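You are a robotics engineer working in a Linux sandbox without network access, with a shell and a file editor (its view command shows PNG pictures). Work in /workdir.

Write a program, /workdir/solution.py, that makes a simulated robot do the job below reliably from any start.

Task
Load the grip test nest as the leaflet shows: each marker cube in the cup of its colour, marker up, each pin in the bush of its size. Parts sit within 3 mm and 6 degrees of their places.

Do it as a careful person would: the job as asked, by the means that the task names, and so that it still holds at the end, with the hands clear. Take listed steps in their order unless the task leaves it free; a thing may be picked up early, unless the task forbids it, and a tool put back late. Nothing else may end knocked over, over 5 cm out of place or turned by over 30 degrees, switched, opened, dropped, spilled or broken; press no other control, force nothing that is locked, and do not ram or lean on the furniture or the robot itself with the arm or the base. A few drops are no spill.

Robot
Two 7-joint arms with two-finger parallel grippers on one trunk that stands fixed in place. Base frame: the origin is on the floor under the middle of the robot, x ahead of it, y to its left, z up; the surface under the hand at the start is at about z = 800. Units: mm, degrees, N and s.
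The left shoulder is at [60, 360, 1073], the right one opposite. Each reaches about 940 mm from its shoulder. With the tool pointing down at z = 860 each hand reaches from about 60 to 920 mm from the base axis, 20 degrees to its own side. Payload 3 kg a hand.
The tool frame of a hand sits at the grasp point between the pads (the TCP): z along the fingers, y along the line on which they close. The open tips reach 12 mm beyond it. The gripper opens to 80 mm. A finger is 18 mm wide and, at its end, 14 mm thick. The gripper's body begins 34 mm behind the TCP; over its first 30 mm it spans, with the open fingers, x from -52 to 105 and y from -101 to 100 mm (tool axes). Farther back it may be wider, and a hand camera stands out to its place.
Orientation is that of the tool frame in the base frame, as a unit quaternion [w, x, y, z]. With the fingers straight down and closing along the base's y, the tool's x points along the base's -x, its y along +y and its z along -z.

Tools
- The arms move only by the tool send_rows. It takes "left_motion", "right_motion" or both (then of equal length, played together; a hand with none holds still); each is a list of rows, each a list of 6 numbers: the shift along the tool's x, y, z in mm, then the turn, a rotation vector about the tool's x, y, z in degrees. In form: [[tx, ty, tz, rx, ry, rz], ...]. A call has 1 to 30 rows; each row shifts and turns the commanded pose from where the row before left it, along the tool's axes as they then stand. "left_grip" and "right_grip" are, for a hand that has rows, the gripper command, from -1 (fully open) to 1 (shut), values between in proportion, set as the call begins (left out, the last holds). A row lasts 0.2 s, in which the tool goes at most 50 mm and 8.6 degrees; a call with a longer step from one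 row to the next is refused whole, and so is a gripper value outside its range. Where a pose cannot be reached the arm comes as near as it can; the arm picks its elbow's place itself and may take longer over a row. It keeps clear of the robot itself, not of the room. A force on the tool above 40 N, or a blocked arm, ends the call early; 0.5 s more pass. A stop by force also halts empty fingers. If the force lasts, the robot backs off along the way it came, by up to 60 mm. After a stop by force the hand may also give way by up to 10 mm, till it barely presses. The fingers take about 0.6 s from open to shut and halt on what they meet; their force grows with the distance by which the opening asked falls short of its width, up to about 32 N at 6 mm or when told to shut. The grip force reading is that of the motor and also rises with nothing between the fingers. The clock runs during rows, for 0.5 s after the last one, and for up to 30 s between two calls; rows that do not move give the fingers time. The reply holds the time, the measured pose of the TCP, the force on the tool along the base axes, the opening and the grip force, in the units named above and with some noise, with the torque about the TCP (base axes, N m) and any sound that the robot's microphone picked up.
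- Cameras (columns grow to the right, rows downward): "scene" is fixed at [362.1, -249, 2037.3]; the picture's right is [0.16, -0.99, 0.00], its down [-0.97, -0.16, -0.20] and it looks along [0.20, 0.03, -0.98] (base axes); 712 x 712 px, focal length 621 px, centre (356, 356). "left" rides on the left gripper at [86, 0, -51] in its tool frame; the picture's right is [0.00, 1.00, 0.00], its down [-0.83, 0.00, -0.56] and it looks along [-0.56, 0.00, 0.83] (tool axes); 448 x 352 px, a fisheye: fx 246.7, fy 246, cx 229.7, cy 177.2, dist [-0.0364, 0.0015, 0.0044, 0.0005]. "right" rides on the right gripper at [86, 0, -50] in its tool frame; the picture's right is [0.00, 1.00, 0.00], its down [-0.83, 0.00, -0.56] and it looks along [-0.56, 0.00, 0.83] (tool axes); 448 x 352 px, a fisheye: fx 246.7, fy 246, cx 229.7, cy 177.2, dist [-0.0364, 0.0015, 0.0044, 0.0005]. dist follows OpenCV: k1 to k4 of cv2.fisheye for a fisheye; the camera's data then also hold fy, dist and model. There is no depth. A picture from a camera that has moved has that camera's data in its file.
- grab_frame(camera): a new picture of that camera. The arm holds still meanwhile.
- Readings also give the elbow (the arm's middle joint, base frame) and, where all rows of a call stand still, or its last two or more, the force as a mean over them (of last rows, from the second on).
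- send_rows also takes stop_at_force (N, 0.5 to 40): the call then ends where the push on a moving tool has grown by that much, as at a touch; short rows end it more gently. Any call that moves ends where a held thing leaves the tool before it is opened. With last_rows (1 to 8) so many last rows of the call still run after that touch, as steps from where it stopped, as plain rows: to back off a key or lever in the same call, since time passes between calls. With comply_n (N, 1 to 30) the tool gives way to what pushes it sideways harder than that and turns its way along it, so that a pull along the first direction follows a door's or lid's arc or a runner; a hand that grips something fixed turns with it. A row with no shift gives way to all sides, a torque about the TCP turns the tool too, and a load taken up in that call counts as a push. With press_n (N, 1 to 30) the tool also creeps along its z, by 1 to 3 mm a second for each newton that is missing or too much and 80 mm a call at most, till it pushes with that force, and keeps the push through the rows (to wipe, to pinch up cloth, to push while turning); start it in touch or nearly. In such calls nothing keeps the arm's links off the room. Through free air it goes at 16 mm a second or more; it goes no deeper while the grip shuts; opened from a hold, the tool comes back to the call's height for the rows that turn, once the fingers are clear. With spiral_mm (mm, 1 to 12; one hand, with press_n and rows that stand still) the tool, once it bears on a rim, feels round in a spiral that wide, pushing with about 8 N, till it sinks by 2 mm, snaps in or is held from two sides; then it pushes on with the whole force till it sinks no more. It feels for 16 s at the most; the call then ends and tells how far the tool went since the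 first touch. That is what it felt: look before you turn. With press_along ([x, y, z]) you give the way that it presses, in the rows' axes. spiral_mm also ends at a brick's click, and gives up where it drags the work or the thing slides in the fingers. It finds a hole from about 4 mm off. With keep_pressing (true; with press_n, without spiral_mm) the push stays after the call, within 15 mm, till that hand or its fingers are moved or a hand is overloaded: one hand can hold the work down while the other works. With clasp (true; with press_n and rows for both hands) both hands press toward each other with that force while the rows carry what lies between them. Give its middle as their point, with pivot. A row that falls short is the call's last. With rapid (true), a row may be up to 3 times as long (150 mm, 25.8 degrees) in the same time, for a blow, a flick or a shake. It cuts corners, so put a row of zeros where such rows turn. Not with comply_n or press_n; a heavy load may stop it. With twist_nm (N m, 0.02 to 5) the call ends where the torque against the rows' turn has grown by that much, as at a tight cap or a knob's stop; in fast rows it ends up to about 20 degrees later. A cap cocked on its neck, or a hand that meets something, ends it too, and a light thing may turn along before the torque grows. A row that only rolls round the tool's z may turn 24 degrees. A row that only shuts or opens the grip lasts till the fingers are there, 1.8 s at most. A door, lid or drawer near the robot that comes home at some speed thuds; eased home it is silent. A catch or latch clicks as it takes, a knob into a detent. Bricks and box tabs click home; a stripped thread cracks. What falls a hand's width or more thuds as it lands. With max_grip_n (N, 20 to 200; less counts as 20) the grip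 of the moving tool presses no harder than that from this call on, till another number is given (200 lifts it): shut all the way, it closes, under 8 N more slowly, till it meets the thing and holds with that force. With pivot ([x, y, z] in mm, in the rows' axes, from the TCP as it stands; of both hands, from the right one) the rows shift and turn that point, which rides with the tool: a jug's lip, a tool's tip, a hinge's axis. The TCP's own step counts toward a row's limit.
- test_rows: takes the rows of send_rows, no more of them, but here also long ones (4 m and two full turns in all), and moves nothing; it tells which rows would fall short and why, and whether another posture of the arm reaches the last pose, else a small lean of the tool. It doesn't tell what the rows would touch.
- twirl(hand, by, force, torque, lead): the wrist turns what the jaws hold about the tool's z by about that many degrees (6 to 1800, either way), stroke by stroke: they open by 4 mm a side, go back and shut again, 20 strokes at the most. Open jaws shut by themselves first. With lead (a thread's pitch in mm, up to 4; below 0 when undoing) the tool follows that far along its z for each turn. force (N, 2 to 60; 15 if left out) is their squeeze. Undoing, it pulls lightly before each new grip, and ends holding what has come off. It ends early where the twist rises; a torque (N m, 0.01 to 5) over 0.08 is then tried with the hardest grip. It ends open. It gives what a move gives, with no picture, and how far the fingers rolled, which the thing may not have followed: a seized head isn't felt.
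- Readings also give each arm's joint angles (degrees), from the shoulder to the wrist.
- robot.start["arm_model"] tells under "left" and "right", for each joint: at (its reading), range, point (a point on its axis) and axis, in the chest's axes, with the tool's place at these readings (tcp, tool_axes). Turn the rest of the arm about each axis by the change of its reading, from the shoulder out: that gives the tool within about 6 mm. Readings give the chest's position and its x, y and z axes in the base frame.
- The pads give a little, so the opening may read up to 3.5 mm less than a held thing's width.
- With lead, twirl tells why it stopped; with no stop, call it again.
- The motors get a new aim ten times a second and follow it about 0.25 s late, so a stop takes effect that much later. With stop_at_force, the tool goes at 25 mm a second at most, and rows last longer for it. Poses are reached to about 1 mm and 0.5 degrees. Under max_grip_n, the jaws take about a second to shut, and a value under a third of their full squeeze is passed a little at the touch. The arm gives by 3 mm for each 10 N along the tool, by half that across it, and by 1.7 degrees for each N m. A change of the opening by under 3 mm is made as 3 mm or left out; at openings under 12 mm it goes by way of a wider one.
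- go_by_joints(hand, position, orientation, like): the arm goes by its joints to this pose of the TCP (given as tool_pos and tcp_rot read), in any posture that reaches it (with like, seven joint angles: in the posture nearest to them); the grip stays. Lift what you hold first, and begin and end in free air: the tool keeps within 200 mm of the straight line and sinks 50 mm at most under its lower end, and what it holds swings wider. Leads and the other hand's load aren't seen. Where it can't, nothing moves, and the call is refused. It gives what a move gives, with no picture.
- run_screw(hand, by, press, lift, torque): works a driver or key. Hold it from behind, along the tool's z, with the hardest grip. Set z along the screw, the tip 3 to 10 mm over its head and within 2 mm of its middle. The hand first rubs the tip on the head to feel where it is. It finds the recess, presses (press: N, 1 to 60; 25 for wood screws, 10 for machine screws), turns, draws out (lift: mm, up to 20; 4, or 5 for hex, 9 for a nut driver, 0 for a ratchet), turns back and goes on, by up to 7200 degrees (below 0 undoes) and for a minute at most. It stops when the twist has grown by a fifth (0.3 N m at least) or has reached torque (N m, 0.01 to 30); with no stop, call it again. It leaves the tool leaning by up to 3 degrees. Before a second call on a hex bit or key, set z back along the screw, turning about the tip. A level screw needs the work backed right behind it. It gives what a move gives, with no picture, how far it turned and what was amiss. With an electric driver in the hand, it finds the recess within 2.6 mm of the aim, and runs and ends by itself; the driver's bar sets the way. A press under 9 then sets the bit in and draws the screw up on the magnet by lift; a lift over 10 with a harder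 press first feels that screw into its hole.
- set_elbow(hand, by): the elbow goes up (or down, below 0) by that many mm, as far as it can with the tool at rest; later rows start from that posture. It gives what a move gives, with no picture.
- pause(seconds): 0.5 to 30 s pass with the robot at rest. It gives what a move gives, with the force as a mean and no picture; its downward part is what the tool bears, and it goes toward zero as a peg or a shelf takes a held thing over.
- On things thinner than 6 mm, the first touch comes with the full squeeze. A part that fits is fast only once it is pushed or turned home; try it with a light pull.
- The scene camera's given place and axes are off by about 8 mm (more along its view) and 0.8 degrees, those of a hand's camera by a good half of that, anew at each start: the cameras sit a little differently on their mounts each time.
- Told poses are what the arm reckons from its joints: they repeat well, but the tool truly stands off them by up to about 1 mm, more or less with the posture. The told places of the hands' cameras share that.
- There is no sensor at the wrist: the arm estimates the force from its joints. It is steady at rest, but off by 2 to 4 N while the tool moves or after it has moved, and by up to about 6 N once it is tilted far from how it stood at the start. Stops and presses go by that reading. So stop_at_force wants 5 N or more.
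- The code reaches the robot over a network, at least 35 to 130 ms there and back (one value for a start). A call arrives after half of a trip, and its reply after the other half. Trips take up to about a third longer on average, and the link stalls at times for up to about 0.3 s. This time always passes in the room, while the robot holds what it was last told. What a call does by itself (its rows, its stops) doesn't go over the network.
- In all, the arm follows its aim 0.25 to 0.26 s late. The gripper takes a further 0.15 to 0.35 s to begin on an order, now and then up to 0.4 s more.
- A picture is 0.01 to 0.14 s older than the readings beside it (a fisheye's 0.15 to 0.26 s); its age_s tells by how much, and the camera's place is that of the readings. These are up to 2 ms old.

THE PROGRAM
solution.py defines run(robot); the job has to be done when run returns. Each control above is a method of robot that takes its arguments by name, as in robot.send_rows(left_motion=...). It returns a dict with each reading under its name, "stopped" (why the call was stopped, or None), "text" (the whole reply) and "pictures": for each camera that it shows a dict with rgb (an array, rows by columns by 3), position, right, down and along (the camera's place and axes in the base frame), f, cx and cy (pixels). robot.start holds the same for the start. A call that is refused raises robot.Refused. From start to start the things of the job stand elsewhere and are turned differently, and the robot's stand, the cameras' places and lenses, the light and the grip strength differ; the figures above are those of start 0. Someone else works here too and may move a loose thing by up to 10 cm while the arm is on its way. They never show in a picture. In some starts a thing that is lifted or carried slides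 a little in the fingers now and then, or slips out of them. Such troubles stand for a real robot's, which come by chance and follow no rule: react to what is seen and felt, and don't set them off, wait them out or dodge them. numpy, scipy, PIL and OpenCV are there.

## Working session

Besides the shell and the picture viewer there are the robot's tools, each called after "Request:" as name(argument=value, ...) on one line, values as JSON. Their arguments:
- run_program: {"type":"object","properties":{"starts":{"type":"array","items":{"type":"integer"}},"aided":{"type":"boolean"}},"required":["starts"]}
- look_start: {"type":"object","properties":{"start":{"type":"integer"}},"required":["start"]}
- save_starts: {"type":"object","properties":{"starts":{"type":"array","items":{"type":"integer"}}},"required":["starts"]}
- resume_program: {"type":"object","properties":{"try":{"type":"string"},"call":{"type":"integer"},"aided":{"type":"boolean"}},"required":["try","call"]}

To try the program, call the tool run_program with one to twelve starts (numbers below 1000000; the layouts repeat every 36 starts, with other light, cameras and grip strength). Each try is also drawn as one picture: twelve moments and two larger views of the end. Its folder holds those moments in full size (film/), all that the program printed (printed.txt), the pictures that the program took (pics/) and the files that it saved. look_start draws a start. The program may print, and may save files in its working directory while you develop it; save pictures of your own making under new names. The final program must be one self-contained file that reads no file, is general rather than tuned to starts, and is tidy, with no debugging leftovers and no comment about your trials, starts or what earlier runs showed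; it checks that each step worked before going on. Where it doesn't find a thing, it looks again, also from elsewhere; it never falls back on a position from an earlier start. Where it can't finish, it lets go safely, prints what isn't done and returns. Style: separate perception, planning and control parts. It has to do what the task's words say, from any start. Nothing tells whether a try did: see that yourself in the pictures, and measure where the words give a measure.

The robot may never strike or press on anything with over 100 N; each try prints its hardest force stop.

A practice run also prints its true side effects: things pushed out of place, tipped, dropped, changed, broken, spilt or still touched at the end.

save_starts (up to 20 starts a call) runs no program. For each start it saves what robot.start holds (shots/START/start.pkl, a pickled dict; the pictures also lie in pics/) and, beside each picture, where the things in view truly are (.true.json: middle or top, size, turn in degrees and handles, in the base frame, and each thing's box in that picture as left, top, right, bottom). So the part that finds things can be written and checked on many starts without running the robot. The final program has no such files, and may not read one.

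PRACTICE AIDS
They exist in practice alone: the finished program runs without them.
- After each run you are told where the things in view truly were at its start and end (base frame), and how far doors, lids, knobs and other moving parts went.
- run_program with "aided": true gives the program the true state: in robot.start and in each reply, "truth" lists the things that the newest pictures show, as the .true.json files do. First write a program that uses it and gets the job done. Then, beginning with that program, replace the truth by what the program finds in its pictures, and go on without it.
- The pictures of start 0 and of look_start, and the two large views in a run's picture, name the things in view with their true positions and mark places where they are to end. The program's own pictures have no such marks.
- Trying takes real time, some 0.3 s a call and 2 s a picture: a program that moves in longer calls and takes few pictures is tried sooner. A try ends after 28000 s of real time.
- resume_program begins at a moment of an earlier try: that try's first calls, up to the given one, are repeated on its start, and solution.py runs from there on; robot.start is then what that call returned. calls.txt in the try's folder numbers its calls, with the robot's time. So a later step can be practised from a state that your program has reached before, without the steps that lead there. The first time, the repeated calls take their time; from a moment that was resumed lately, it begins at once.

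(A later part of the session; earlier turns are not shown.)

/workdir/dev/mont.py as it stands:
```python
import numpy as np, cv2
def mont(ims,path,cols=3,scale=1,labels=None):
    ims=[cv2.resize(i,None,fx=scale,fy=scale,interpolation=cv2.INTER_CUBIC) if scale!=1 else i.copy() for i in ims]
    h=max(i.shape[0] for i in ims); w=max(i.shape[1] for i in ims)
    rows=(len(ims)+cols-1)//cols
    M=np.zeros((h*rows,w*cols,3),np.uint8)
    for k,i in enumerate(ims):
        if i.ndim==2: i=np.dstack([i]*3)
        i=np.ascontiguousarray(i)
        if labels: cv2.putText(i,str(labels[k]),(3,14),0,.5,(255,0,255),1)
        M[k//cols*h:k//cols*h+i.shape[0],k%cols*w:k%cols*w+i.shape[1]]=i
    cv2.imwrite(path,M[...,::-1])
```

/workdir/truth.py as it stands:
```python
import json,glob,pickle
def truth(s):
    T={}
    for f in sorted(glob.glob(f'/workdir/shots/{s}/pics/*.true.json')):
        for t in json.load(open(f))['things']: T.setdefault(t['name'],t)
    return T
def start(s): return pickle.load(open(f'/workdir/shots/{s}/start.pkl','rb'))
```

```bash
cd /workdir && cat src/f_plan.py
```

```text
# ======================================================================================
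# Planning
# ======================================================================================

HANDS = ("right", "left")
SHOULDERS = {"right": np.array([60.0, -360.0, 1073.0]), "left": np.array([60.0, 360.0, 1073.0])}
PARKED = {"right": pose((320.0, -620.0, 1120.0), tool_rotation(-30.0)),
          "left": pose((320.0, 620.0, 1120.0), tool_rotation(30.0))}
PARKED_JOINTS = [-18.0, -37.0, -23.0, 144.0, -14.0, 72.0, -2.0]
PARKED_ARMS = Boxes.join((gripper(80.0).grown(35.0) + FOREARM_AT_REST).placed(PARKED[h]) for h in HANDS)
MIRROR = np.diag([1.0, -1.0, 1.0, 1.0])  # the left arm is the mirror image of the right
UPPER_ARM, FOREARM, HAND = np.array([[82.5, 0, 316.0], [-82.5, 0, 384.0], [-88.0, 0, 207.0]])
STRAIGHT_ELBOW = 26.76
WRIST_RANGES = np.array([[-164.0, 164.0], [-33.0, 179.0], [-209.0, 119.0]])
FINGER_GAP, NARROW_GAP = 6.0, 2.5  # between a part and each open finger
CRAMPED_PITCHES = (0, -10, 10, -20, 20, -30, 30, 45)
EASY_REACH = 550.0  # level distance from the shoulder
LOOSE_HEIGHT, FURNITURE_HEIGHT = 80.0, 270.0  # of the tallest things on the bench
HOVER = 9.0  # of a held part over the rim of its seat, or over the bench, for the last look
SLIDE = 25.0  # how far a part can sink between the pads and still be held
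BLIND_COST, REGRASP_COST, FLIP_COST, CRAMPED_COST = 5.0, 10.0, 15.0, 25.0


def posture(hand, tools):
    """For each tool pose, the easiest posture with the elbow up.

    Returns the degrees of room to its nearest limit (below 0 out of reach) and its last joint.
    """
    tools = MIRROR @ tools @ MIRROR if hand == "left" else tools
    q7 = np.arange(WRIST_RANGES[2, 0] + 4, WRIST_RANGES[2, 1], 5.0)
    flange = rot(tools)[:, None] @ turn(Z, -q7)
    reach = pos(tools)[:, None] - flange @ HAND - SHOULDERS["right"]
    a, b = np.linalg.norm(UPPER_ARM), np.linalg.norm(FOREARM)
    bend = np.degrees(np.arccos(np.clip((np.sum(reach ** 2, -1) - a * a - b * b) / (2 * a * b), -1, 1)))
    q4 = STRAIGHT_ELBOW + bend
    from_elbow = turn(Y, -q4) @ UPPER_ARM + FOREARM
    from_flange = np.einsum("nkij,nki->nkj", flange, reach)
    cosine = from_elbow[..., 2] / np.hypot(from_flange[..., 0], from_flange[..., 2])
    spread = np.multiply.outer((1, -1), np.arccos(np.clip(cosine, -1, 1)))
    q6 = wrap(np.degrees(spread - np.arctan2(from_flange[..., 0], from_flange[..., 2])))
    turned = (turn(Y, q6) @ from_flange[..., None])[..., 0]
    q5 = wrap(bearing(from_elbow) - bearing(turned))
    elbow = flange @ turn(Y, -q6) @ turn(Z, -q5) @ turn(Y, -q4) @ UPPER_ARM
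    swivel = angle_between(unit(np.cross(reach, elbow)), unit(np.cross(reach, Z)))
    limits = [bend - 10.0, 174.0 - q4, 65.0 - swivel, np.where(np.abs(cosine) < 1, 180.0, -1.0)]
    for angle, (low, high) in zip((q5, q6, q7), WRIST_RANGES):
        limits += [angle - low, high - angle]
    room = functools.reduce(np.minimum, limits)
    ease = np.concatenate(np.minimum(room, 20.0) - 0.05 * swivel, axis=1)
    best = ease.argmax(1)
    return np.concatenate(room, axis=1)[np.arange(len(best)), best], np.tile(q7, 2)[best]


def strain(hand, tools, body, obstacles, gap=5.0):
    """A cost for how near each tool pose is to the arm's limits and to things; inf if too near."""
    cost = np.full(len(tools), np.inf)
    near = np.linalg.norm(pos(tools) - HAND[2] * rot(tools)[..., 2] - SHOULDERS[hand], axis=1) < 810
    if near.any():
        room, last_joint = posture(hand, tools[near])
        cost[near] = np.where(room > 3, (np.maximum(20 - room, 0) / 6) ** 2 + np.abs(last_joint) / 150, np.inf)
    usable = np.isfinite(cost)
    if usable.any():
        clear = body.clearance(tools[usable], obstacles, 2 * gap) / gap
        cost[usable] += np.where(clear > 0.15, 8 * np.maximum(1 - clear, 0) + (2 - clear) / 2, np.inf)
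    return cost


# A pose that was tried, and the cost of trying one like it again: that of a hand at a step that
# failed, or (with no hand) one in which the part has already been laid down.
Trial = namedtuple("Trial", "hand pose blame")


def distrust(trials, hand, poses):
    cost = np.zeros(len(poses))
    for trial in trials:
        trace = np.einsum("nij,ij->n", rot(poses), rot(trial.pose))
        alike = trace > 1 + 2 * np.cos(np.radians(24.0))
        near = np.linalg.norm(pos(poses) - pos(trial.pose), axis=1) < 30.0
        cost += trial.blame * (trial.hand == hand) * alike * near
    return cost


def cheapest(costs, extra):
    """The index and the total of the cheapest option; extra(indices) adds the costly part."""
    order = np.argsort(costs)[:np.isfinite(costs).sum()]
    best, total = None, np.inf
    for start in range(0, len(order), 200):
        batch = order[start:start + 200]
        if costs[batch[0]] >= total:
            break
        totals = costs[batch] + extra(batch)
        if totals.min() < total:
            best, total = batch[totals.argmin()], totals.min()
    return best, total


def lean(tools):
    return angle_between(rot(tools)[..., 2], -Z)


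def drawn_back(tools, distance):
    """Tool poses moved by that much, as nearly up as the open fingers slide off a part."""
    closing = rot(tools)[..., 1]
    return shifted(tools, distance * unit(Z - closing[..., 2:] * closing))


def open_for(part, grip):
    return part.width(grip) + 2 * FINGER_GAP


# A family of grasps: closing directions, points for the TCP with their costs, pitches, and the
# gap between the part and each open finger.
Holds = namedtuple("Holds", "closings points pitches gap")


def sideways(directions):
    """Those of the directions along which the fingers can close: the ones that are not steep."""
    return np.array([direction for direction in directions if abs(direction[2]) < 0.81])


def spread_points(centre, way, shifts, lifts, lift_cost):
    return [(centre + shift * way + lift * Z, abs(shift) / 30 + lift_cost * lift)
            for shift, lift in itertools.product(shifts, lifts)]


def usual_holds(part):
    centre, axes = pos(part.pose), rot(part.pose).T
    if isinstance(part, Cube):
        points = [(centre + lift * Z, cost) for lift, cost in ((11, 0.0), (14, 3.0), (5, 0.5))]
        pitches = (0, -10, 10, -20, 20, -28, -33, 30, 40, 45, 50, 55, 60)
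        return [Holds(np.r_[sideways(axes), -sideways(axes)], points, pitches, FINGER_GAP)]
    axis = axes[2] * np.copysign(1.0, axes[2, 2])
    side = unit(np.cross(axis, Z)) if axis[2] < 0.99 else axes[0]
    if axis[2] > 0.8:
        points = [(centre + 14.0 * axis, 0.0), (centre + 20.0 * axis, 2.0)]
        closings = turn(axis, np.arange(0, 360, 15)) @ side
        return [Holds(closings, points, (0, -12, -22, -32, 15, 30), FINGER_GAP)]
    points = spread_points(centre, axis, (0, -14, 14), (0, 4, 6, 8, 10), 0.2)
    return [Holds([side, -side], points, (0, -12, -22, -26, -30, 15, 30), FINGER_GAP)]


def cramped_holds(part):
    """Shallow, slanted and narrow grasps, for a part that lies close to other things."""
    centre, axes, pitches = pos(part.pose), rot(part.pose).T, CRAMPED_PITCHES
    if isinstance(part, Cube):
        families = []
        for closing in sideways(axes):
            level = unit(np.cross(closing, Z))
            points = spread_points(centre, level, (0, -8, 8, -16, 16), (11, 17, 22), 0.1)
            closings = turn(level, [0, -9, 9, 180, 171, 189]) @ closing
            families.append(Holds(closings, points, pitches, NARROW_GAP))
        return families
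    axis = axes[2] * np.copysign(1.0, axes[2, 2])
    side = unit(np.cross(axis, Z)) if axis[2] < 0.99 else axes[0]
    if axis[2] > 0.8:
        points = [(centre + along * axis, along / 10) for along in (14, 24, 32)]
        return [Holds(turn(axis, np.arange(0, 360, 10)) @ side, points, pitches, NARROW_GAP)]
    rolls = np.add.outer([0, 180], [0, -7, 7, -15, 15, -25, 25]).ravel()
    along = spread_points(centre, axis, (0, -14, 14, -28, 28), (0, 4, 7, 10), 0.2)
    across = spread_points(centre, side, np.array([0, -0.5, 0.5, -1, 1]) * (part.radius + 3),
                           (0, 4, 7, 10, part.radius + 5), 0.2)
    return [Holds(turn(axis, rolls) @ side, along, pitches, NARROW_GAP),
            *(Holds([axis, -axis], across, pitches, gap) for gap in (FINGER_GAP, NARROW_GAP))]


def skewed_holds(part):
    """Grasps at a slant to a lying pin, which the closing fingers turn square to them."""
    centre, axis = pos(part.pose), rot(part.pose)[:, 2]
    if isinstance(part, Cube) or abs(axis[2]) > 0.3:
        return []
    points = spread_points(centre, axis, (0, -9, 9, -18, 18), (4, 7, 10), 0.2)
    families = []
    for skew in (12.0, 24.0, 36.0, 48.0):
        closings = turn(Z, [skew, -skew, 180 + skew, 180 - skew]) @ unit(np.cross(axis, Z))
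        span = (part.radius + 9.5 * np.sin(np.radians(skew))) / np.cos(np.radians(skew))
        slanted = [(point, cost + skew / 6) for point, cost in points]
        families.append(Holds(closings, slanted, CRAMPED_PITCHES, span - part.radius + NARROW_GAP))
    return families


def grasps(holds):
    """The tool poses of a family of grasps, with a cost for each."""
    tools, costs = [], []
    for closing, pitch in itertools.product(holds.closings, holds.pitches):
        down = unit(closing[2] * closing - Z)
        axes = np.c_[np.cross(closing, down), closing, down] @ turn(Y, pitch)
        for_tipping = (pitch >= 40 or pitch <= -28) and holds.gap == FINGER_GAP
        shorts = (0.0, 9.0) if for_tipping else (0.0,)
        for (point, cost), short in itertools.product(holds.points, shorts):
            tools.append(pose(point - short * unit(axes[:, 2] * (1, 1, 0)), axes))
            costs.append(cost + short / 6)
    tools = np.array(tools)
    return tools, costs + lean(tools) / 15


def seat_options(world, part, grips):
    """Poses of the part in its seat: the grip's index, the pose and a cost for each."""
    seats = world.nest.seat(part)[None]
    if isinstance(part, Pin):
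        ends = np.array([np.eye(3), turn(X, 180)])[:, None]
        seats = seats @ pose(rotation=turn(Z, np.arange(0, 360, 15)) @ ends).reshape(-1, 4, 4)
    index, which = np.divmod(np.arange(len(grips) * len(seats)), len(seats))
    tools = seats[which] @ inverse(grips)[index]
    costs = np.where(lean(tools) < (40 if isinstance(part, Pin) else 68), lean(tools) / 30, np.inf)
    depth, usable = world.nest.depth(part), np.isfinite(costs)
    mouth = pos(seats[0]) + (depth - part.HALF + 1.0) * Z
    eyes = pos(tools[usable] @ CAMERA) + (depth + HOVER) * Z
    loaded = Boxes.join(other.solid.placed(other.pose) for other in world.contents(world.nest))
    costs[usable] += BLIND_COST * loaded.hide(eyes, mouth)
    return index, seats[which], costs


def free_spots(world, part, hand, origin):
    """A few bare places on the bench within easy reach of both this hand and the right one."""
    grid = level_grid((600.0, -100.0), 500.0, 20.0, TABLE_Z + 5.0).reshape(-1, 3)
    bare = np.minimum(world.solids(part).distance(grid), world.inland(grid) - 20.0)
    cost = np.where(bare > 45.0, np.maximum(120.0 - bare, 0.0) / 25, np.inf)
    cost += np.maximum(230.0 - world.inland(grid), 0.0) / 30  # a part that falls may roll far
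    for side in {hand, "right"}:
        radius = np.linalg.norm((grid - SHOULDERS[side])[:, :2], axis=1)
        cost += np.abs(radius - np.clip(radius, 500.0, 680.0)) / 25
    for end in (origin, pos(world.nest.seat(part))):
        cost += np.linalg.norm(grid - end, axis=1) / 300
    spots = []
    while len(spots) < 3 and np.isfinite(cost.min()):
        spots.append((grid[cost.argmin()] - 5.0 * Z, cost.min()))
        cost[np.linalg.norm(grid - grid[cost.argmin()], axis=1) < 90.0] = np.inf
    return [(spot, value - spots[0][1]) for spot, value in spots]


def rest_cost(world, part, places):
    """How much work is left once the part rests on the bench at these poses."""
    axis = rot(places)[:, :, 2]
    flips = 1 - np.round(axis[:, 2] if isinstance(part, Cube) else np.abs(axis[:, 2]))
    # A quarter turn of the wrist brings up the side that faces the shoulder.
    facing = np.abs(wrap(bearing(axis) - bearing(SHOULDERS["right"] - pos(places))))
    if isinstance(part, Cube):
        askew = np.abs(wrap(yaw_of(places) - yaw_of(world.nest.seat(part))))
        awkward = np.select([flips == 0, flips == 1], [askew / 90, facing / 20])
    else:
        awkward = flips * np.minimum(facing, 180 - facing) / 20
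    return REGRASP_COST + FLIP_COST * flips + awkward


def rest_options(world, part, grips, spots):
    """Poses of the part on the bare bench: the grip's index, the pose and a cost for each."""
    indices, places, costs = [], [], []
    for index, grip in enumerate(grips):
        if isinstance(part, Cube):
            stances = [(axis, part.HALF) for axis in rot(grip).T]
        elif part.by_its_ends(grip):
            stances = [(Z, part.radius)]
        else:
            axis = rot(grip)[:, 2]
            stances = [(axis, part.HALF), (unit(np.cross(axis, Y)), part.radius)]
        for (axis, height), (spot, cost) in itertools.product(stances, spots):
            up = axis * -np.sign(axis[2])
            tilt = angle_between(up, -Z)
            if tilt < 69:
                tools = turn(Z, np.arange(0, 360, 20)) @ TOOL_DOWN @ turn_onto(up, -Z)
                places.append(pose(spot + height * Z, tools @ rot(grip)))
                indices += [index] * len(tools)
                costs += [cost + tilt / 30] * len(tools)
    places = np.reshape(places, (-1, 4, 4))
    return np.array(indices, int), places, costs + rest_cost(world, part, places)


# Where a held part goes next: which grip it takes, the part's pose, whether that is its seat.
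Placing = namedtuple("Placing", "index target seated cost")
# How a part is picked up: the hand, the part's pose in the tool's axes, the fingers' opening.
Transfer = namedtuple("Transfer", "hand grip opening cost")


def plan_place(world, part, hand, grips, costs, origin, trials, to_seat=True):
    """The best place for the part in any of these grips: its seat, or else a rest on the bench."""
    body = gripper(open_for(part, grips[0])) + fingers(part.width(grips[0]))
    obstacles = world.obstacles(part)
    best = Placing(None, None, False, np.inf)
    for seated in (True, False) if to_seat else (False,):
        if seated:
            index, places, extra = seat_options(world, part, grips)
        elif best.cost > costs.min() + REGRASP_COST:
            spots = free_spots(world, part, hand, origin)
            index, places, extra = rest_options(world, part, grips, spots)
            extra += distrust(trials, None, places)
        else:
            break
        tools = places @ inverse(grips)[index]
        choice, total = cheapest(costs[index] + extra + distrust(trials, hand, tools),
                                 lambda batch: strain(hand, tools[batch], body, obstacles))
        if total < best.cost:
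            best = Placing(index[choice], places[choice], seated, total)
    return best if np.isfinite(best.cost) else None


def transfers(world, part, families, trials, to_seat):
    """For each family of grasps and each hand, the best next carry, where there is one."""
    obstacles = world.obstacles(part)
    for holds in families:
        tools, own_costs = grasps(holds)
        grips = inverse(tools) @ part.pose
        opening = part.width(grips[0]) + 2 * holds.gap
        body = gripper(opening)
        for hand in HANDS:
            costs = own_costs + strain(hand, tools, body, obstacles) + distrust(trials, hand, tools)
            usable = np.argsort(costs)[:min(np.isfinite(costs).sum(), 400)]
            for distance in (15.0, 40.0):
                usable = usable[body.clearance(drawn_back(tools[usable], distance), obstacles, 1.0) > 0]
            if len(usable):
                held = np.array([clamped(part, grip) for grip in grips[usable]])
                place = plan_place(world, part, hand, held, costs[usable], pos(part.pose),
                                   trials, to_seat)
                if place:
                    yield Transfer(hand, grips[usable[place.index]], opening, place.cost)


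def plan_transfer(world, part, trials=(), to_seat=True):
    """The best next carry for a part at rest; None if no hand can take it."""
    plans = []
    for rank, holds in enumerate((usual_holds, cramped_holds, skewed_holds)):
        if not any(plan.cost < rank * CRAMPED_COST + REGRASP_COST for plan in plans):
            plans += [plan._replace(cost=plan.cost + rank * CRAMPED_COST)
                      for plan in transfers(world, part, holds(part), trials, to_seat)]
    return min(plans, key=lambda plan: plan.cost, default=None)


def in_the_way(world, part):
    """The fewest of the parts loaded last that have to leave the nest for a hand to get at one."""
    trial = copy.deepcopy(world)
    stuck, loaded = trial.parts[world.parts.index(part)], world.contents(world.nest)[::-1]
    for count, other in enumerate(trial.contents(trial.nest)[::-1], 1):
        trial.forget(other)
        if plan_transfer(trial, stuck, to_seat=False):
            return loaded[:count]
    return []


def plan_view(world, hand, target, heading, distance):
    """A tool pose that shows the target, from about that many degrees off the arm's direction."""
    offset, pitch, farther = (grid.ravel() for grid in np.meshgrid(
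        np.arange(-90, 91, 15), (0, -12, -24, 15), (0, 50, 100, 170, 250)))
    axes = tool_rotation(bearing(target - SHOULDERS[hand]) + heading + offset, pitch)
    tools = pose(target - axes @ pos(CAMERA) - (distance + farther)[:, None] * (axes @ rot(CAMERA)[:, 2]), axes)
    body, obstacles = gripper(80.0), world.obstacles()
    choice, _ = cheapest(np.abs(offset) / 15 + np.abs(pitch) / 12 + farther / 50,
                         lambda batch: strain(hand, tools[batch], body, obstacles, gap=40.0))
    return None if choice is None else tools[choice]


def plan_path(hand, start, last_joint, goal, body, obstacles, margin, bend, other_way):
    """Poses from start to goal, or to above it, that clear the obstacles and suit the wrist.

    With bend from 0 to 1 the middle of the way is drawn toward easy reach.  With other_way the
    hand turns against the sense that the arm's model suggests.
    """
    first, last = tool_angles(rot(start)), tool_angles(rot(goal))
    swing = wrap(bearing(pos(goal) - SHOULDERS[hand]) - bearing(pos(start) - SHOULDERS[hand]))
    swing -= (1 if hand == "right" else -1) * (posture(hand, goal[None])[1][0] - last_joint)
    last[0] = first[0] + swing + wrap(last[0] - first[0] - swing)
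    if other_way:
        last[0] -= np.copysign(360.0, last[0] - first[0])
    count = int(max(apart(start, goal)[0] / 18.0, np.linalg.norm(last - first) / 4.0) + 40 * bend) + 2
    points = np.linspace(pos(start), pos(goal), count)
    outward = (points - SHOULDERS[hand]) * (1, 1, 0)
    pull = bend * np.sin(np.linspace(0.0, np.pi, count))[:, None]
    points += pull * (EASY_REACH * unit(outward) - outward)
    path = pose(points, tool_rotation(*np.linspace(first, last, count).T))
    close = np.ones(count, bool)
    while close.any():
        close[close] = body.clearance(path[close], obstacles, margin) < margin
        path[close, 2, 3] += 6.0
    heights = path[:, 2, 3]
    heights = np.minimum(np.maximum.accumulate(heights), np.maximum.accumulate(heights[::-1])[::-1])
    path[:, 2, 3] = (heights - 12.0 * np.abs(np.subtract.outer(range(count), range(count)))).max(1)
    return path


def keep_out(world, carried):
    """Room in which a thing may stand that is not known, or has been moved since the last look."""
    if world.bench.pose is None:
        return TABLE.placed(pose(FURNITURE_HEIGHT * Z))
    if not carried or any(part.pose is None for part in world.parts if part is not carried):
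        return TABLE.placed(pose(LOOSE_HEIGHT * Z))
    x, y, _ = np.add(Nest.PLATE, 90.0)
    height = LOOSE_HEIGHT if world.nest.filled else 54.0
    return Boxes.span((-x, x), (-y, y), (0, height), world.nest.pose)


def rows_along(poses, step, turn_step=7.5):
    """Rows for send_rows that follow the poses, speeding up and slowing down at the ends."""
    turns = Rotation.from_matrix(rot(poses))
    spans = np.maximum(np.linalg.norm(np.diff(pos(poses), axis=0), axis=1) / step,
                       np.degrees((turns[:-1].inv() * turns[1:]).magnitude()) / turn_step)
    marks = np.r_[0.0, np.cumsum(spans + 1e-6)]
    count = int(marks[-1] + 2.7)
    paces = np.minimum(np.minimum(np.arange(count), np.arange(count)[::-1]) / 3 + 0.45, 1.0)
    stops = np.minimum(np.r_[0.0, np.cumsum(paces)] / paces.sum() * marks[-1], marks[-1])
    track = pose(np.transpose([np.interp(stops, marks, axis) for axis in pos(poses).T]),
                 Slerp(marks, turns)(stops).as_matrix())
    steps = inverse(track[:-1]) @ track[1:]
    return np.c_[pos(steps), to_rotvec(rot(steps))].tolist()
```

```bash
cd /workdir && cat src/e_world.py
```

```text
# ---- What is known about the bench ----

SURE_FIT, CLEAR_FIT, FAIR_FIT, FAINT_FIT = 0.8, 0.72, 0.5, 0.38  # merits
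TOLERANCE = (3.0, 6.0)  # mm and degrees, of a part in its seat
SINK = 6.0  # how far a fit may put a part into the bench
SEARCH_Z = TABLE_Z + 18.0  # about the middle of a part that lies loose


def within(misfit, limits):
    return misfit[0] <= limits[0] and misfit[1] <= limits[1]


def search_stances(part):
    """Rotations in which a loose part may have come to rest: the level ones, then leaning ones."""
    if isinstance(part, Cube):
        return [turn(Z, np.arange(0, 90, 15)),
                [turn(Z, way) @ turn(X, tilt) @ turn(Z, yaw)
                 for way in range(0, 360, 45) for tilt in (18, 36) for yaw in (0, 30, 60)]]
    return [[np.eye(3), *turn(Z, np.arange(0, 180, 15)) @ turn(X, 90)],
            [turn(Z, way) @ turn(X, tilt) for way in range(0, 360, 24) for tilt in (25, 50, 72)]]


def top_side(part, place):
    """The direction that would point straight up if the part at that pose lay level."""
    axes = rot(place).T
    if isinstance(part, Cube):
        axis = axes[np.abs(axes[:, 2]).argmax()]
    else:
        axis = axes[2] if abs(axes[2, 2]) > 0.7 else unit(Z - axes[2, 2] * axes[2])
    return axis * np.sign(axis[2])


def on_table(place):
    return flat(*pos(place)[:2], TABLE_Z, yaw_of(place))


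def over_table(part, place):
    """The height of the part's lowest point over the bench."""
    return pos(place)[2] - part.drop(place) - TABLE_Z


def levelled(part, place):
    """The pose, made exactly level if it nearly is."""
    axis = top_side(part, place)
    if angle_between(axis, Z) > 4.0:
        return place
    return pose(pos(place), turn_onto(axis, Z) @ rot(place))


class World:
    """The things on the bench, kept up to date from pictures."""

    def __init__(self):
        self.bench, self.nest, self.rack, self.block = Bench(), Nest(), Rack(), PinBlock()
        self.fixtures = [self.bench, self.nest, self.rack, self.block]
        self.parts = [Cube(name) if name in MARKERS else Pin(name) for name in ORDER]
        self.glanced = {}  # the fixtures' poses as the distant camera last had them
        for part in self.parts:
            if part.name in Rack.POCKETS:
                part.holder = part.store = self.rack
            if part.name in PinBlock.HOLES:
                part.holder = part.store = self.block

    # Bookkeeping

    def contents(self, holder):
        return [part for part in self.parts if part.holder is holder]

    def to_do(self):
        return [part for part in self.parts if part.holder is not self.nest]

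    def solids(self, *without):
        return Boxes.join(thing.solid.placed(thing.pose) for thing in self.fixtures + self.parts
                          if thing.pose is not None and thing not in without)

    def obstacles(self, part=None):
        """All but the part; the furniture's outline draws back from where the part lies."""
        if part is None or part.pose is None:
            return TABLE + self.solids()
        furniture = self.bench.solid.placed(self.bench.pose)
        overlap = np.clip(-part.solid.gap(part.pose, furniture), 0.0, self.bench.MARGIN)
        return TABLE + self.solids(part, self.bench) + furniture.grown(-overlap * (X + Y))

    def inland(self, points):
        """How far the points lie within the edges of the bench."""
        top = self.bench.TOP.placed(self.bench.pose)
        return (top.halves[0] - np.abs(top.local(points)[0]))[:, :2].min(1)

    def stowed(self, holder):
        """The holder's contents, each with its pose in the holder's axes."""
        return [(part, holder.slot(part) if part.pose is None or holder.pose is None
                 else inverse(holder.pose) @ part.pose) for part in self.contents(holder)]

    def put(self, thing, place):
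        """Notes a thing's pose; what it holds goes with it."""
        for part, slot in self.stowed(thing):
            self.put(part, place @ slot)
        thing.pose, thing.whereabouts = place, pos(place)

    def set_holder(self, part, holder):
        part.holder = holder
        self.nest.filled = {seated.name for seated in self.contents(self.nest)}

    def forget(self, part):
        part.pose = None
        self.set_holder(part, None)

    def sits_in(self, part, holder, limits=TOLERANCE):
        return within(part.misfit(part.pose, holder.pose @ holder.slot(part)), limits)

    def at_rest(self, thing):
        """A thing's last pose, set level and to its proper height where that is known."""
        if thing in self.fixtures:
            return on_table(thing.pose)
        place = levelled(thing, thing.pose)
        height = pos(thing.holder.slot(thing))[2] if thing.holder else thing.drop(place)
        gap = TABLE_Z + height - pos(place)[2]
        return shifted(place, gap * Z) if thing.holder or gap > -3.5 else place

    # Following things from picture to picture

    def guesses(self, thing, view):
        """Rough poses of a thing from one whole picture."""
        if thing is self.bench:
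            return level_markers(view, thing.marker, TABLE_Z)
        if thing in (self.rack, self.block) and thing.pose is not None and not self.contents(thing):
            return [on_table(thing.pose) @ flat(x, y, 0) for x in range(-36, 37, 12) for y in (-14, 0, 14)]
        if thing is self.block:
            return block_guesses(view, thing, self.contents(thing))
        if thing in (self.nest, self.rack):
            found = [nest_guess(view, thing)] if thing is self.nest else []
            for part, slot in self.stowed(thing):
                if isinstance(part, Cube):
                    top = slot @ pose(part.HALF * Z)
                    markers = level_markers(view, part.marker, TABLE_Z + pos(top)[2])
                    found += [marker @ inverse(top) for marker in markers]
            return [on_table(place) for place in found]
        if isinstance(thing, Cube):
            centre = TABLE_Z + thing.HALF if thing.pose is None else pos(thing.pose)[2]
            return [shifted(marker, -thing.HALF * Z)
                    for marker in level_markers(view, thing.marker, centre + thing.HALF)]
        return []

    def sighting(self, thing, views, play=TRACK):
        """The best fit of a thing, near its last pose or else anywhere; None if there is none."""
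        contents = self.stowed(thing)
        model = Group(thing, contents, with_edges=thing is self.block) if contents else thing
        best = None
        if thing.pose is not None:
            others = self.solids(thing, *self.contents(thing))
            best = best_of([fit(model, self.at_rest(thing), views, others, play, windows)
                            for windows in (FINE, COARSE)], thing, views)
        if merit(best) < CLEAR_FIT or isinstance(thing, Cube):
            guesses = [guess for view in views for guess in self.guesses(thing, view)]
            fresh = best_of(fits(model, guesses, views, Boxes(), play))
            if merit(fresh) > max(merit(best) + 0.05, FAIR_FIT):
                best = fresh
        return best if merit(best) > FAINT_FIT else None

    def facing(self, thing, place, views):
        """The pose, with a cube turned so that its marker is where the views have it."""
        if isinstance(thing, Cube):
            return with_marker(thing, place, views, self.solids(thing))
        return place

    def see(self, thing, views, play=TRACK, least=FAINT_FIT):
        """Brings a thing up to date, its holder first; False if the views don't show it."""
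        if thing.holder:
            self.see(thing.holder, views, np.minimum(play, TRACK))
        found = self.sighting(thing, views, play)
        if merit(found) < least:
            return False
        self.put(thing, self.facing(thing, found.pose, views))
        if thing.holder and not self.sits_in(thing, thing.holder, (8.0, 20.0)):
            self.set_holder(thing, None)
        return True

    def glance(self, view):
        """From a distant view, notes the fixtures that are new or have clearly moved."""
        for thing in self.fixtures:
            found = self.sighting(thing, [view], ON_LEVEL)
            if found:
                before = (thing.pose, self.glanced.get(thing))
                if not any(within(apart(found.pose, p), (6, 3)) for p in before if p is not None):
                    self.put(thing, found.pose)
                self.glanced[thing] = found.pose

    def confirm(self, part, views):
        """Keeps the part for loaded only if the views show it in its seat."""
        play = freedom(lift=2.0, tilt=5.0) if isinstance(part, Cube) else ON_LEVEL
        if not (self.see(part, views, play) and self.sits_in(part, self.nest)):
            self.forget(part)

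    # Finding a part that is lost

    def coloured_spots(self, part, view):
        if part.name not in HUES:
            return []
        patches = colour_patches(view, part.name, SEARCH_Z, self.solids(part).grown(4.0))
        return [patch.mean(0) for patch in patches]

    def leads(self, part, overview, earlier_overviews, arms, searched):
        """Spots on the bench at which a lost part may be, the likeliest first."""
        known = [pos(holder.pose @ holder.slot(part)) for holder in (part.store, self.nest) if holder]
        last = known[0] if part.whereabouts is None else part.whereabouts
        leads = [(spot * (1, 1, 0) + SEARCH_Z * Z, 4.0) for spot in (last, *known)]
        leads += [(spot, 6.0) for spot in self.coloured_spots(part, overview)]
        for age, earlier in enumerate(earlier_overviews):
            for spot, strength in changed_spots(overview, earlier, SEARCH_Z):
                if arms.hide(spot[None], overview.eye)[0]:  # they never park quite alike
                    strength /= 6.0
                leads.append((spot, min(strength, 16.0) / 6.0 ** age))

        def doubt(lead):
            spot, strength = lead
            repeats = sum(np.linalg.norm(spot - other) < 20.0 for other in searched)
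            return np.linalg.norm(spot - last) / 150.0 - np.log2(strength) + 2.0 * repeats

        spots, tops = [], (self.bench.TOP + self.bench.SIDE_STAND).placed(self.bench.pose)
        for spot, _ in sorted(leads, key=doubt):
            if tops.distance(spot[None]) < 25.0 and all(np.linalg.norm(spot - s) > 15.0 for s in spots):
                spots.append(spot)
        return spots

    def dropped(self, part, spot, axes):
        """The part with these axes, let down at a spot till it touches."""
        heights = np.arange(TABLE_Z + 130.0, TABLE_Z, -2.0)
        places = pose(spot * (1, 1, 0) + heights[:, None] * Z, axes)
        touching = part.solid.clearance(places, self.obstacles(part), 5.0) < -1.5
        return places[max(touching.argmax() - 1, 0) if touching.any() else -1]

    def open_holes(self, part):
        """The part's pose in each vacant hole that is wide enough for it."""
        return [holder.pose @ holder.slot(pin) for holder in (self.block, self.nest)
                for pin in self.parts if isinstance(pin, Pin) and isinstance(part, Pin)
                and pin.radius >= part.radius and pin.holder is not holder]

    def could_rest(self, part, place):
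        """Whether the part at that pose is borne by something and sunk into nothing."""
        for hole in self.open_holes(part):
            offset = pos(place) - pos(hole)
            if np.hypot(*offset[:2]) < 14.0 and -4.0 < offset[2] < 26.0 and abs(place[2, 2]) > 0.85:
                return True
        height = over_table(part, place)
        if height < -SINK or part.solid.gap(place, self.solids(part, self.bench)) < -3.5:
            return False
        level = angle_between(top_side(part, place), Z) < 6.0
        return (level and height < 3.5) or part.solid.gap(place, self.solids(part)) < 4.0

    def candidates(self, part, views, spot):
        """Credible fits of a loose part near a spot; the long search only if none is clear."""
        others = self.solids(part)

        def credible(model, guesses, play=ANY_WAY, windows=COARSE):
            return [result for result in fits(model, guesses, views, others, play, 8, windows)
                    if (merit(result) > SURE_FIT and over_table(part, result.pose) > -SINK)
                    or (merit(result) > FAIR_FIT and self.could_rest(part, result.pose))]

        if isinstance(part, Cube):
            markers = [marker for view in views for marker in free_markers(view, part.marker)]
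            found = credible(part, [marker @ pose(-part.HALF * Z) for marker in markers])
        else:
            streak = streak_guess(part, spot, views)  # highlights lie above the axis
            lowered = [shifted(streak, -depth * Z) for depth in (0.0, 1.5, 3.0, 5.0)]
            holes = [shifted(hole, lift * Z) for hole in self.open_holes(part) for lift in (0, 15)
                     if np.linalg.norm(pos(hole) - spot) < 72.0]
            found = credible(part, [streak, *holes]) + credible(part, lowered, SHIFT_ONLY, COARSE[1:])
        body = Die(part.name) if isinstance(part, Cube) else part
        spots = [spot, *(spot + 12.0 * way for way in (X, Y, -X, -Y))]
        spots += self.coloured_spots(part, views[0])[:2]
        if isinstance(part, Cube):
            spots += colour_peaks(part.name, spot, views)
        for stances in search_stances(part):
            if not any(merit(result) > CLEAR_FIT for result in found):
                guesses = [self.dropped(part, point, axes) for axes in stances for point in spots]
                found += credible(body, guesses)
        return found

    def discover(self, part, views, spot):
        """Looks for a loose part near a spot, however it may stand, lie or lean."""
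        for holder in (self.nest, self.rack, self.block):
            if holder.solid.placed(holder.pose).distance(spot[None]) < 70.0:
                self.see(holder, views, ON_LEVEL)
        best = best_of(self.candidates(part, views, spot), part, views)
        if best is None:
            return False
        place = levelled(part, self.facing(part, best.pose, views))
        best = fit(part, place, views, self.solids(part), SHIFT_ONLY, FINE)
        if merit(best) < FAINT_FIT:
            return False
        self.put(part, best.pose)
        for holder in filter(None, (part.store, self.nest)):
            if self.sits_in(part, holder, TOLERANCE if holder is self.nest else (5.0, 6.0)):
                self.set_holder(part, holder)
        return True

    # How the cameras sit

    def calibrate_hand(self, things, views):
        """Finds how a hand's camera sits from several views of these things, which stand level."""
        mount, lead = views[0].mount, things[0]
        mount.offset = np.eye(4)
        sightings = [self.sighting(lead, [view], UPRIGHT) for view in views]
        if None in sightings:
            return False
        # Each view has the thing off its true place by the same shift in the camera's axes.
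        terms = np.concatenate([np.c_[X, Y, -rot(view.camera)] for view in views])
        height = pos(self.at_rest(lead))[2]
        seen = np.concatenate([pos(found.pose) - height * Z for found in sightings])
        solution = np.linalg.lstsq(terms, seen, rcond=None)[0]
        if np.abs(terms @ solution - seen).max() > 5.0:
            return False
        mount.offset = pose(solution[2:])
        whole = lead.holder or lead
        self.put(whole, shifted(whole.pose, np.r_[solution[:2] - pos(lead.pose)[:2], 0.0]))
        things = [thing for thing in things if self.see(thing, views, ON_LEVEL)]
        if not things:
            return False
        results = fit_together([(thing, thing.pose) for thing in things], views, self.solids(*things),
                               freedom(lift=0.3, tilt=0.05), (3.0, *FINE), mount)
        for thing, result in zip(things, results):
            self.put(thing, result.pose)
        return merit(results[0]) > FAIR_FIT

    def calibrate_scene(self, view, known):
        """Finds how the fixed camera sits from things that the hands' cameras have measured."""
        found = self.sighting(known[0], [view], ON_LEVEL)
        if found:
            error = pos(known[0].pose) - pos(found.pose)
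            view.mount.offset = view.mount.offset @ pose(error @ rot(view.camera))
            fit_together([(thing, thing.pose) for thing in known], [view], Boxes(),
                         freedom(0.3, 0.3, 0.01, 0.05), COARSE, view.mount)
        for thing in self.fixtures:
            if thing not in known:
                self.see(thing, [view], ON_LEVEL)
        self.glanced = {}
        self.glance(view)


# ---- A part in the fingers ----

# Its play along and about three axes: level between the pads, across them, and downward.
# A pin shows little of its distance, so the height at which it was gripped has to stand in.
STEADY = {Cube: np.array([2.0, 1.0, 2.0, 0.4, 1.5, 0.4]),
          Pin: np.array([2.0, 1.0, 0.05, 0.3, 0.03, 0.3])}
SLID = np.array([1.0, 1.0, 15.0, 0.3, 0.03, 0.3])
SWUNG = np.array([3.0, 1.0, 6.0, 0.3, 25.0, 0.3])


def clamped(part, grip):
    """A part's pose in the tool's axes once the pads have centred and squared it."""
    axes = rot(grip).T
    if isinstance(part, Cube) or part.by_its_ends(grip):
        normal = axes[np.abs(axes[:, 1]).argmax()]
        squaring = turn_onto(normal, np.sign(normal[1]) * Y)
    else:
        squaring = turn_onto(axes[2], unit(axes[2] * (1, 0, 1)))
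    return pose(pos(grip) * (1, 0, 1), squaring @ rot(grip))


def see_held(part, grip, view, others):
    """The part's pose in the tool's axes, also where it has slid or swung between the pads."""
    down = unit(-rot(view.tool)[2] * (1, 0, 1))
    axes = rot(view.tool) @ np.c_[np.cross(Y, down), Y, down]
    foot = transform(inverse(grip), pos(grip) + part.drop(view.tool @ grip) * down)
    if isinstance(part, Pin) and others.hide(transform(view.tool @ grip, [foot]), view.eye)[0]:
        return grip
    slides = [pose(a * down) for a in range(-12, 25, 4)]
    swings = [pose(a * down, turn(Y, b)) for a in (0, 6, 12) for b in range(-80, 81, 10)]
    best = fit(part, view.tool @ grip, [view], others, STEADY[type(part)], COARSE[1:], axes)
    for moves, play, lead in ((slides, SLID, 0.08), (swings, SWUNG, 0.15)):
        guesses = [view.tool @ move @ grip for move in moves]
        moved = best_of(fits(part, guesses, [view], others, play, axes=axes))
        feet = view.project(np.array([transform(at, foot) for at in (view.tool @ grip, moved.pose)]))
        if (merit(moved) > max(merit(best) + lead, FAINT_FIT) and np.linalg.norm(feet[0] - feet[1]) > 3.5
                and not within(part.misfit(moved.pose, best.pose), (2.5, 5.0))):
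            best = moved
    if merit(best) < FAINT_FIT:
        return grip
    if isinstance(part, Pin):  # its lower end is the one that counts
        hidden = others + BETWEEN_FINGERS.placed(view.tool)
        best = fit(part, best.pose, [view], hidden, STEADY[Pin], COARSE[1:], axes)
    return inverse(view.tool) @ best.pose
```

```bash
cd /workdir && cat dev/util.py dev/hooks.py; grep -n "did not come" runs/021_start26/log.txt | head -3
```

```text
import sys,pickle; sys.path.insert(0,'/workdir'); sys.path.insert(0,'/workdir/dev')
from core import *
from mont import mont
from truth import truth,start
np.set_printoptions(suppress=True,precision=2,linewidth=160)
def tool_of(r,h):
    q=r[h+'_tcp_rot']; return pose(r[h+'_tool_pos'],Rotation.from_quat([*q[1:],q[0]]).as_matrix())
def load(path,M):
    S=pickle.load(open(path,'rb'))
    return [View(s[2]['pictures'][s[1]],M[s[1]],*((inverse(View(s[2]['pictures'][s[1]],Mount()).told)@tool_of(s[3],s[1]),s[3][s[1]+'_width']) if s[1]!='scene' else ())) for s in S]
def mounts(): return {k:Mount() for k in ('left','right','scene')}
def draw(view,items,others=Boxes(),k=2,crop=None):
    im=cv2.resize(view.rgb,None,fx=k,fy=k,interpolation=cv2.INTER_CUBIC); allp=[]
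    for t,p in items:
        rest=Boxes.join(u.solid.placed(q) for u,q in items if u is not t)
        g=visible_edges(t,p,view,others+rest); m=match_edges(view,g,1.5)
        for q in view.project(g.points): cv2.circle(im,tuple(((q+.5)*k-.5).round().astype(int).tolist()),1,(255,0,255),-1); allp.append(q)
        for q in m.pixels: cv2.circle(im,tuple(((q+.5)*k-.5).round().astype(int).tolist()),1,(0,255,255),-1)
    if crop and allp:
        c=(np.mean(allp,0)*k).astype(int); x=int(np.clip(c[0]-crop//2,0,im.shape[1]-crop)); y=int(np.clip(c[1]-crop//2,0,im.shape[0]-crop)); im=im[y:y+crop,x:x+crop]
    return im
def desc(T): return '%s yaw %.2f tilt %.2f'%(pos(T),yaw_of(T),angle_between(rot(T)[:,2],Z))
def wire(im,view,boxes,k,col=(0,255,0)):
    for F,h in zip(boxes.frames,boxes.halves):
        for ax in range(3):
            i,j=[a for a in range(3) if a!=ax]
            for si in (1,-1):
                for sj in (1,-1):
                    P=np.zeros((30,3)); P[:,ax]=np.linspace(-h[ax],h[ax],30); P[:,i]=si*h[i]; P[:,j]=sj*h[j]
                    q=view.project(transform(F,P)); ok=view.within(q,0)
                    q=((q+.5)*k-.5).round().astype(int)
                    for a in range(29):
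                        if ok[a] and ok[a+1]: cv2.line(im,tuple(q[a].tolist()),tuple(q[a+1].tolist()),col,1)
    return im
def big(view,k): return cv2.resize(view.rgb,None,fx=k,fy=k,interpolation=cv2.INTER_CUBIC)
import glob,re
def run_dir(n): return '/workdir/runs/%03d_start%d'%n if isinstance(n,tuple) else glob.glob('/workdir/runs/%03d_*'%n)[0]
def load_rec(n):
    d=run_dir(n); S,C=pickle.load(open(d+'/rec.pkl','rb')); M=mounts(); cam=None
    for l in open(d+'/log.txt'):
        m=re.match(r'#\d+ pic (\w+)',l)
        if m: cam=m.group(1)
        m=re.match(r'\s+calib (\w+) \[(.*)\]',l)
        if m: M['scene' if m.group(1)=='scene' else cam].offset=nudged(np.eye(4),np.array(m.group(2).split(),float))
    tfc={h:inverse(View(S['pictures'][h],Mount()).told)@tool_of(S,h) for h in HANDS}; V={}; last=S
    for i,(name,k,r) in enumerate(C,1):
        if name=='grab_frame':
            c=k['camera']; V[i]=View(r['pictures'][c],M[c],*((tfc[c],last[c+'_width']) if c!='scene' else ())); V[i].cam=c
        elif isinstance(r,dict) and 'clock' in r: last=r
    return V,M

def calls(n): return pickle.load(open(run_dir(n)+'/rec.pkl','rb'))[1]
def loglines(n): return open(run_dir(n)+'/log.txt').read().split('\n')
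def nums(s): return np.array(re.findall(r'-?\d+\.?\d*',s),float)


# ---------------- development hooks ----------------
import pickle as _pk, time as _time, traceback as _tb, sys as _sys
np.set_printoptions(suppress=True, precision=2, linewidth=170)
_LOG = []
def _log(*a):
    s = ' '.join(str(x) for x in a); _LOG.append(s)
    if _ECHO: print(s)
_ECHO = False
def _d(T): return '%s y%.1f t%.1f' % (pos(T), yaw_of(T), angle_between(rot(T)[:, 2], Z))
class _Rec:
    def __init__(s, robot): s._r = robot; s.start = robot.start; s.Refused = robot.Refused; s.calls = []; s.pics = 0
    def __getattr__(s, name):
        def call(**k):
            try: r = getattr(s._r, name)(**k)
            except s.Refused as e:
                s.calls.append((name, k, str(e))); _log('REFUSED', name, e); raise
            s.calls.append((name, k, r)); n = len(s.calls)
            if name == 'grab_frame': _log('#%d' % n, 'pic', k['camera'])
            elif name == 'test_rows':
                if 'short' in r['text']: _log('#%d' % n, 'test', r['text'][:400])
            else:
                h = 'left' if 'left_motion' in k or k.get('hand') == 'left' else 'right'; q = r[h + '_tcp_rot']
                _log('#%d' % n, '%.0fs' % r['clock'], h[0], len(k.get(h + '_motion', [])), r[h + '_tool_pos'], tool_angles(Rotation.from_quat([*q[1:], q[0]]).as_matrix()).round(1), 'w', r[h + '_width'], 'F', r[h + '_ft_force'], 'q', np.round(r[h + '_joint angles']).astype(int), [a for a in k if 'motion' not in a] or '', (r['stopped'] or '')[:60], r['text'][-300:] if 'spiral_mm' in k else '')
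            return r
        return call
def _wrap(owner, name, after):
    f = owner[name] if isinstance(owner, dict) else getattr(owner, name)
    def g(*a, **k):
        before = getattr(a[1], 'pose', None) if len(a) > 1 else None
        t = _time.process_time(); r = f(*a, **k); after(r, _time.process_time() - t, before, *a, **k); return r
    if isinstance(owner, dict): owner[name] = g
    else: setattr(owner, name, g)
def _sight(r, t, before, w, thing, views, play=None):
    _log('   sight', thing.name, len(views), 'none' if r is None else '%s m%.2f n%.0f' % (_d(r.pose), merit(r), r.count), '' if r is None or before is None else 'd %s' % twist_between(before, r.pose), '%.1fs' % t)
_wrap(World, 'sighting', _sight)
_wrap(World, 'calibrate_hand', lambda r, t, b, w, things, views: _log('   calib', r, twist_between(np.eye(4), views[0].mount.offset)))
_wrap(World, 'calibrate_scene', lambda r, t, b, w, view, known: _log('   calib scene', twist_between(np.eye(4), view.mount.offset)))
def _held(r, t, b, part, grip, view, others):
    f = fit(part, view.tool @ r, [view], others, SLID * 0.0001, (1.5,), rot(view.tool))
    _log('   held', part.name, pos(r), 'd', twist_between(grip, r), 'm%.2f n%.0f' % (merit(f), f.count), '%.1fs' % t)
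_wrap(globals(), 'see_held', _held)
_wrap(globals(), 'plan_transfer', lambda r, t, b, w, part, *a, **k: _log('PLAN', part.name, 'none' if r is None else '%s cost %.1f open %.0f' % (r.hand, r.cost, r.opening), '%.1fs' % t))
_wrap(World, 'confirm', lambda r, t, b, w, part, views: _log('   CHECK', part.name, 'lost' if part.pose is None else np.array(part.misfit(part.pose, w.nest.seat(part)))))
_wrap(World, 'leads', lambda r, t, b, *a: _log('   LEADS', [x[:2].round().tolist() for x in r[:8]]))
_wrap(globals(), 'plan_place', lambda r, t, b, w, part, hand, grips, *a: len(grips) == 1 and _log('PLACE', part.name, 'none' if r is None else 'seat=%s cost %.1f %s' % (r.seated, r.cost, _d(r.target))))
_wrap(World, 'discover', lambda r, t, b, w, part, views, spot: _log('   DISCOVER', part.name, spot, len(views), r, _d(part.pose) + ' m%.2f' % merit(fit(part, part.pose, views, w.solids(part), ON_LEVEL * .001, (1.5,))) if r else '', part.holder and part.holder.name, '%.1fs' % t))
_wrap(globals(), 'with_marker', lambda r, t, b, cube, place, views, others: _log('   marker', cube.name, 'same' if np.allclose(r, place) else 'CHANGED', marker_contrast(cube, place, views, others), marker_contrast(cube, r, views, others)))
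_init = Setback.__init__
def _sb(s, *a): _init(s, *a); _log('SETBACK', *a)
Setback.__init__ = _sb
_run = run
def run(robot):
    rec = _Rec(robot)
    try: _run(rec)
    except Exception: _log(_tb.format_exc()); print(_tb.format_exc()[-1500:])
    finally:
        if not _ECHO:
            open('log.txt', 'w').write('\n'.join(_LOG) + '\n'); _pk.dump((rec.start, rec.calls), open('rec.pkl', 'wb'))
619:SETBACK it did not come to rest at the height of its place
627:SETBACK it did not come to rest at the height of its place
635:SETBACK it did not come to rest at the height of its place
```

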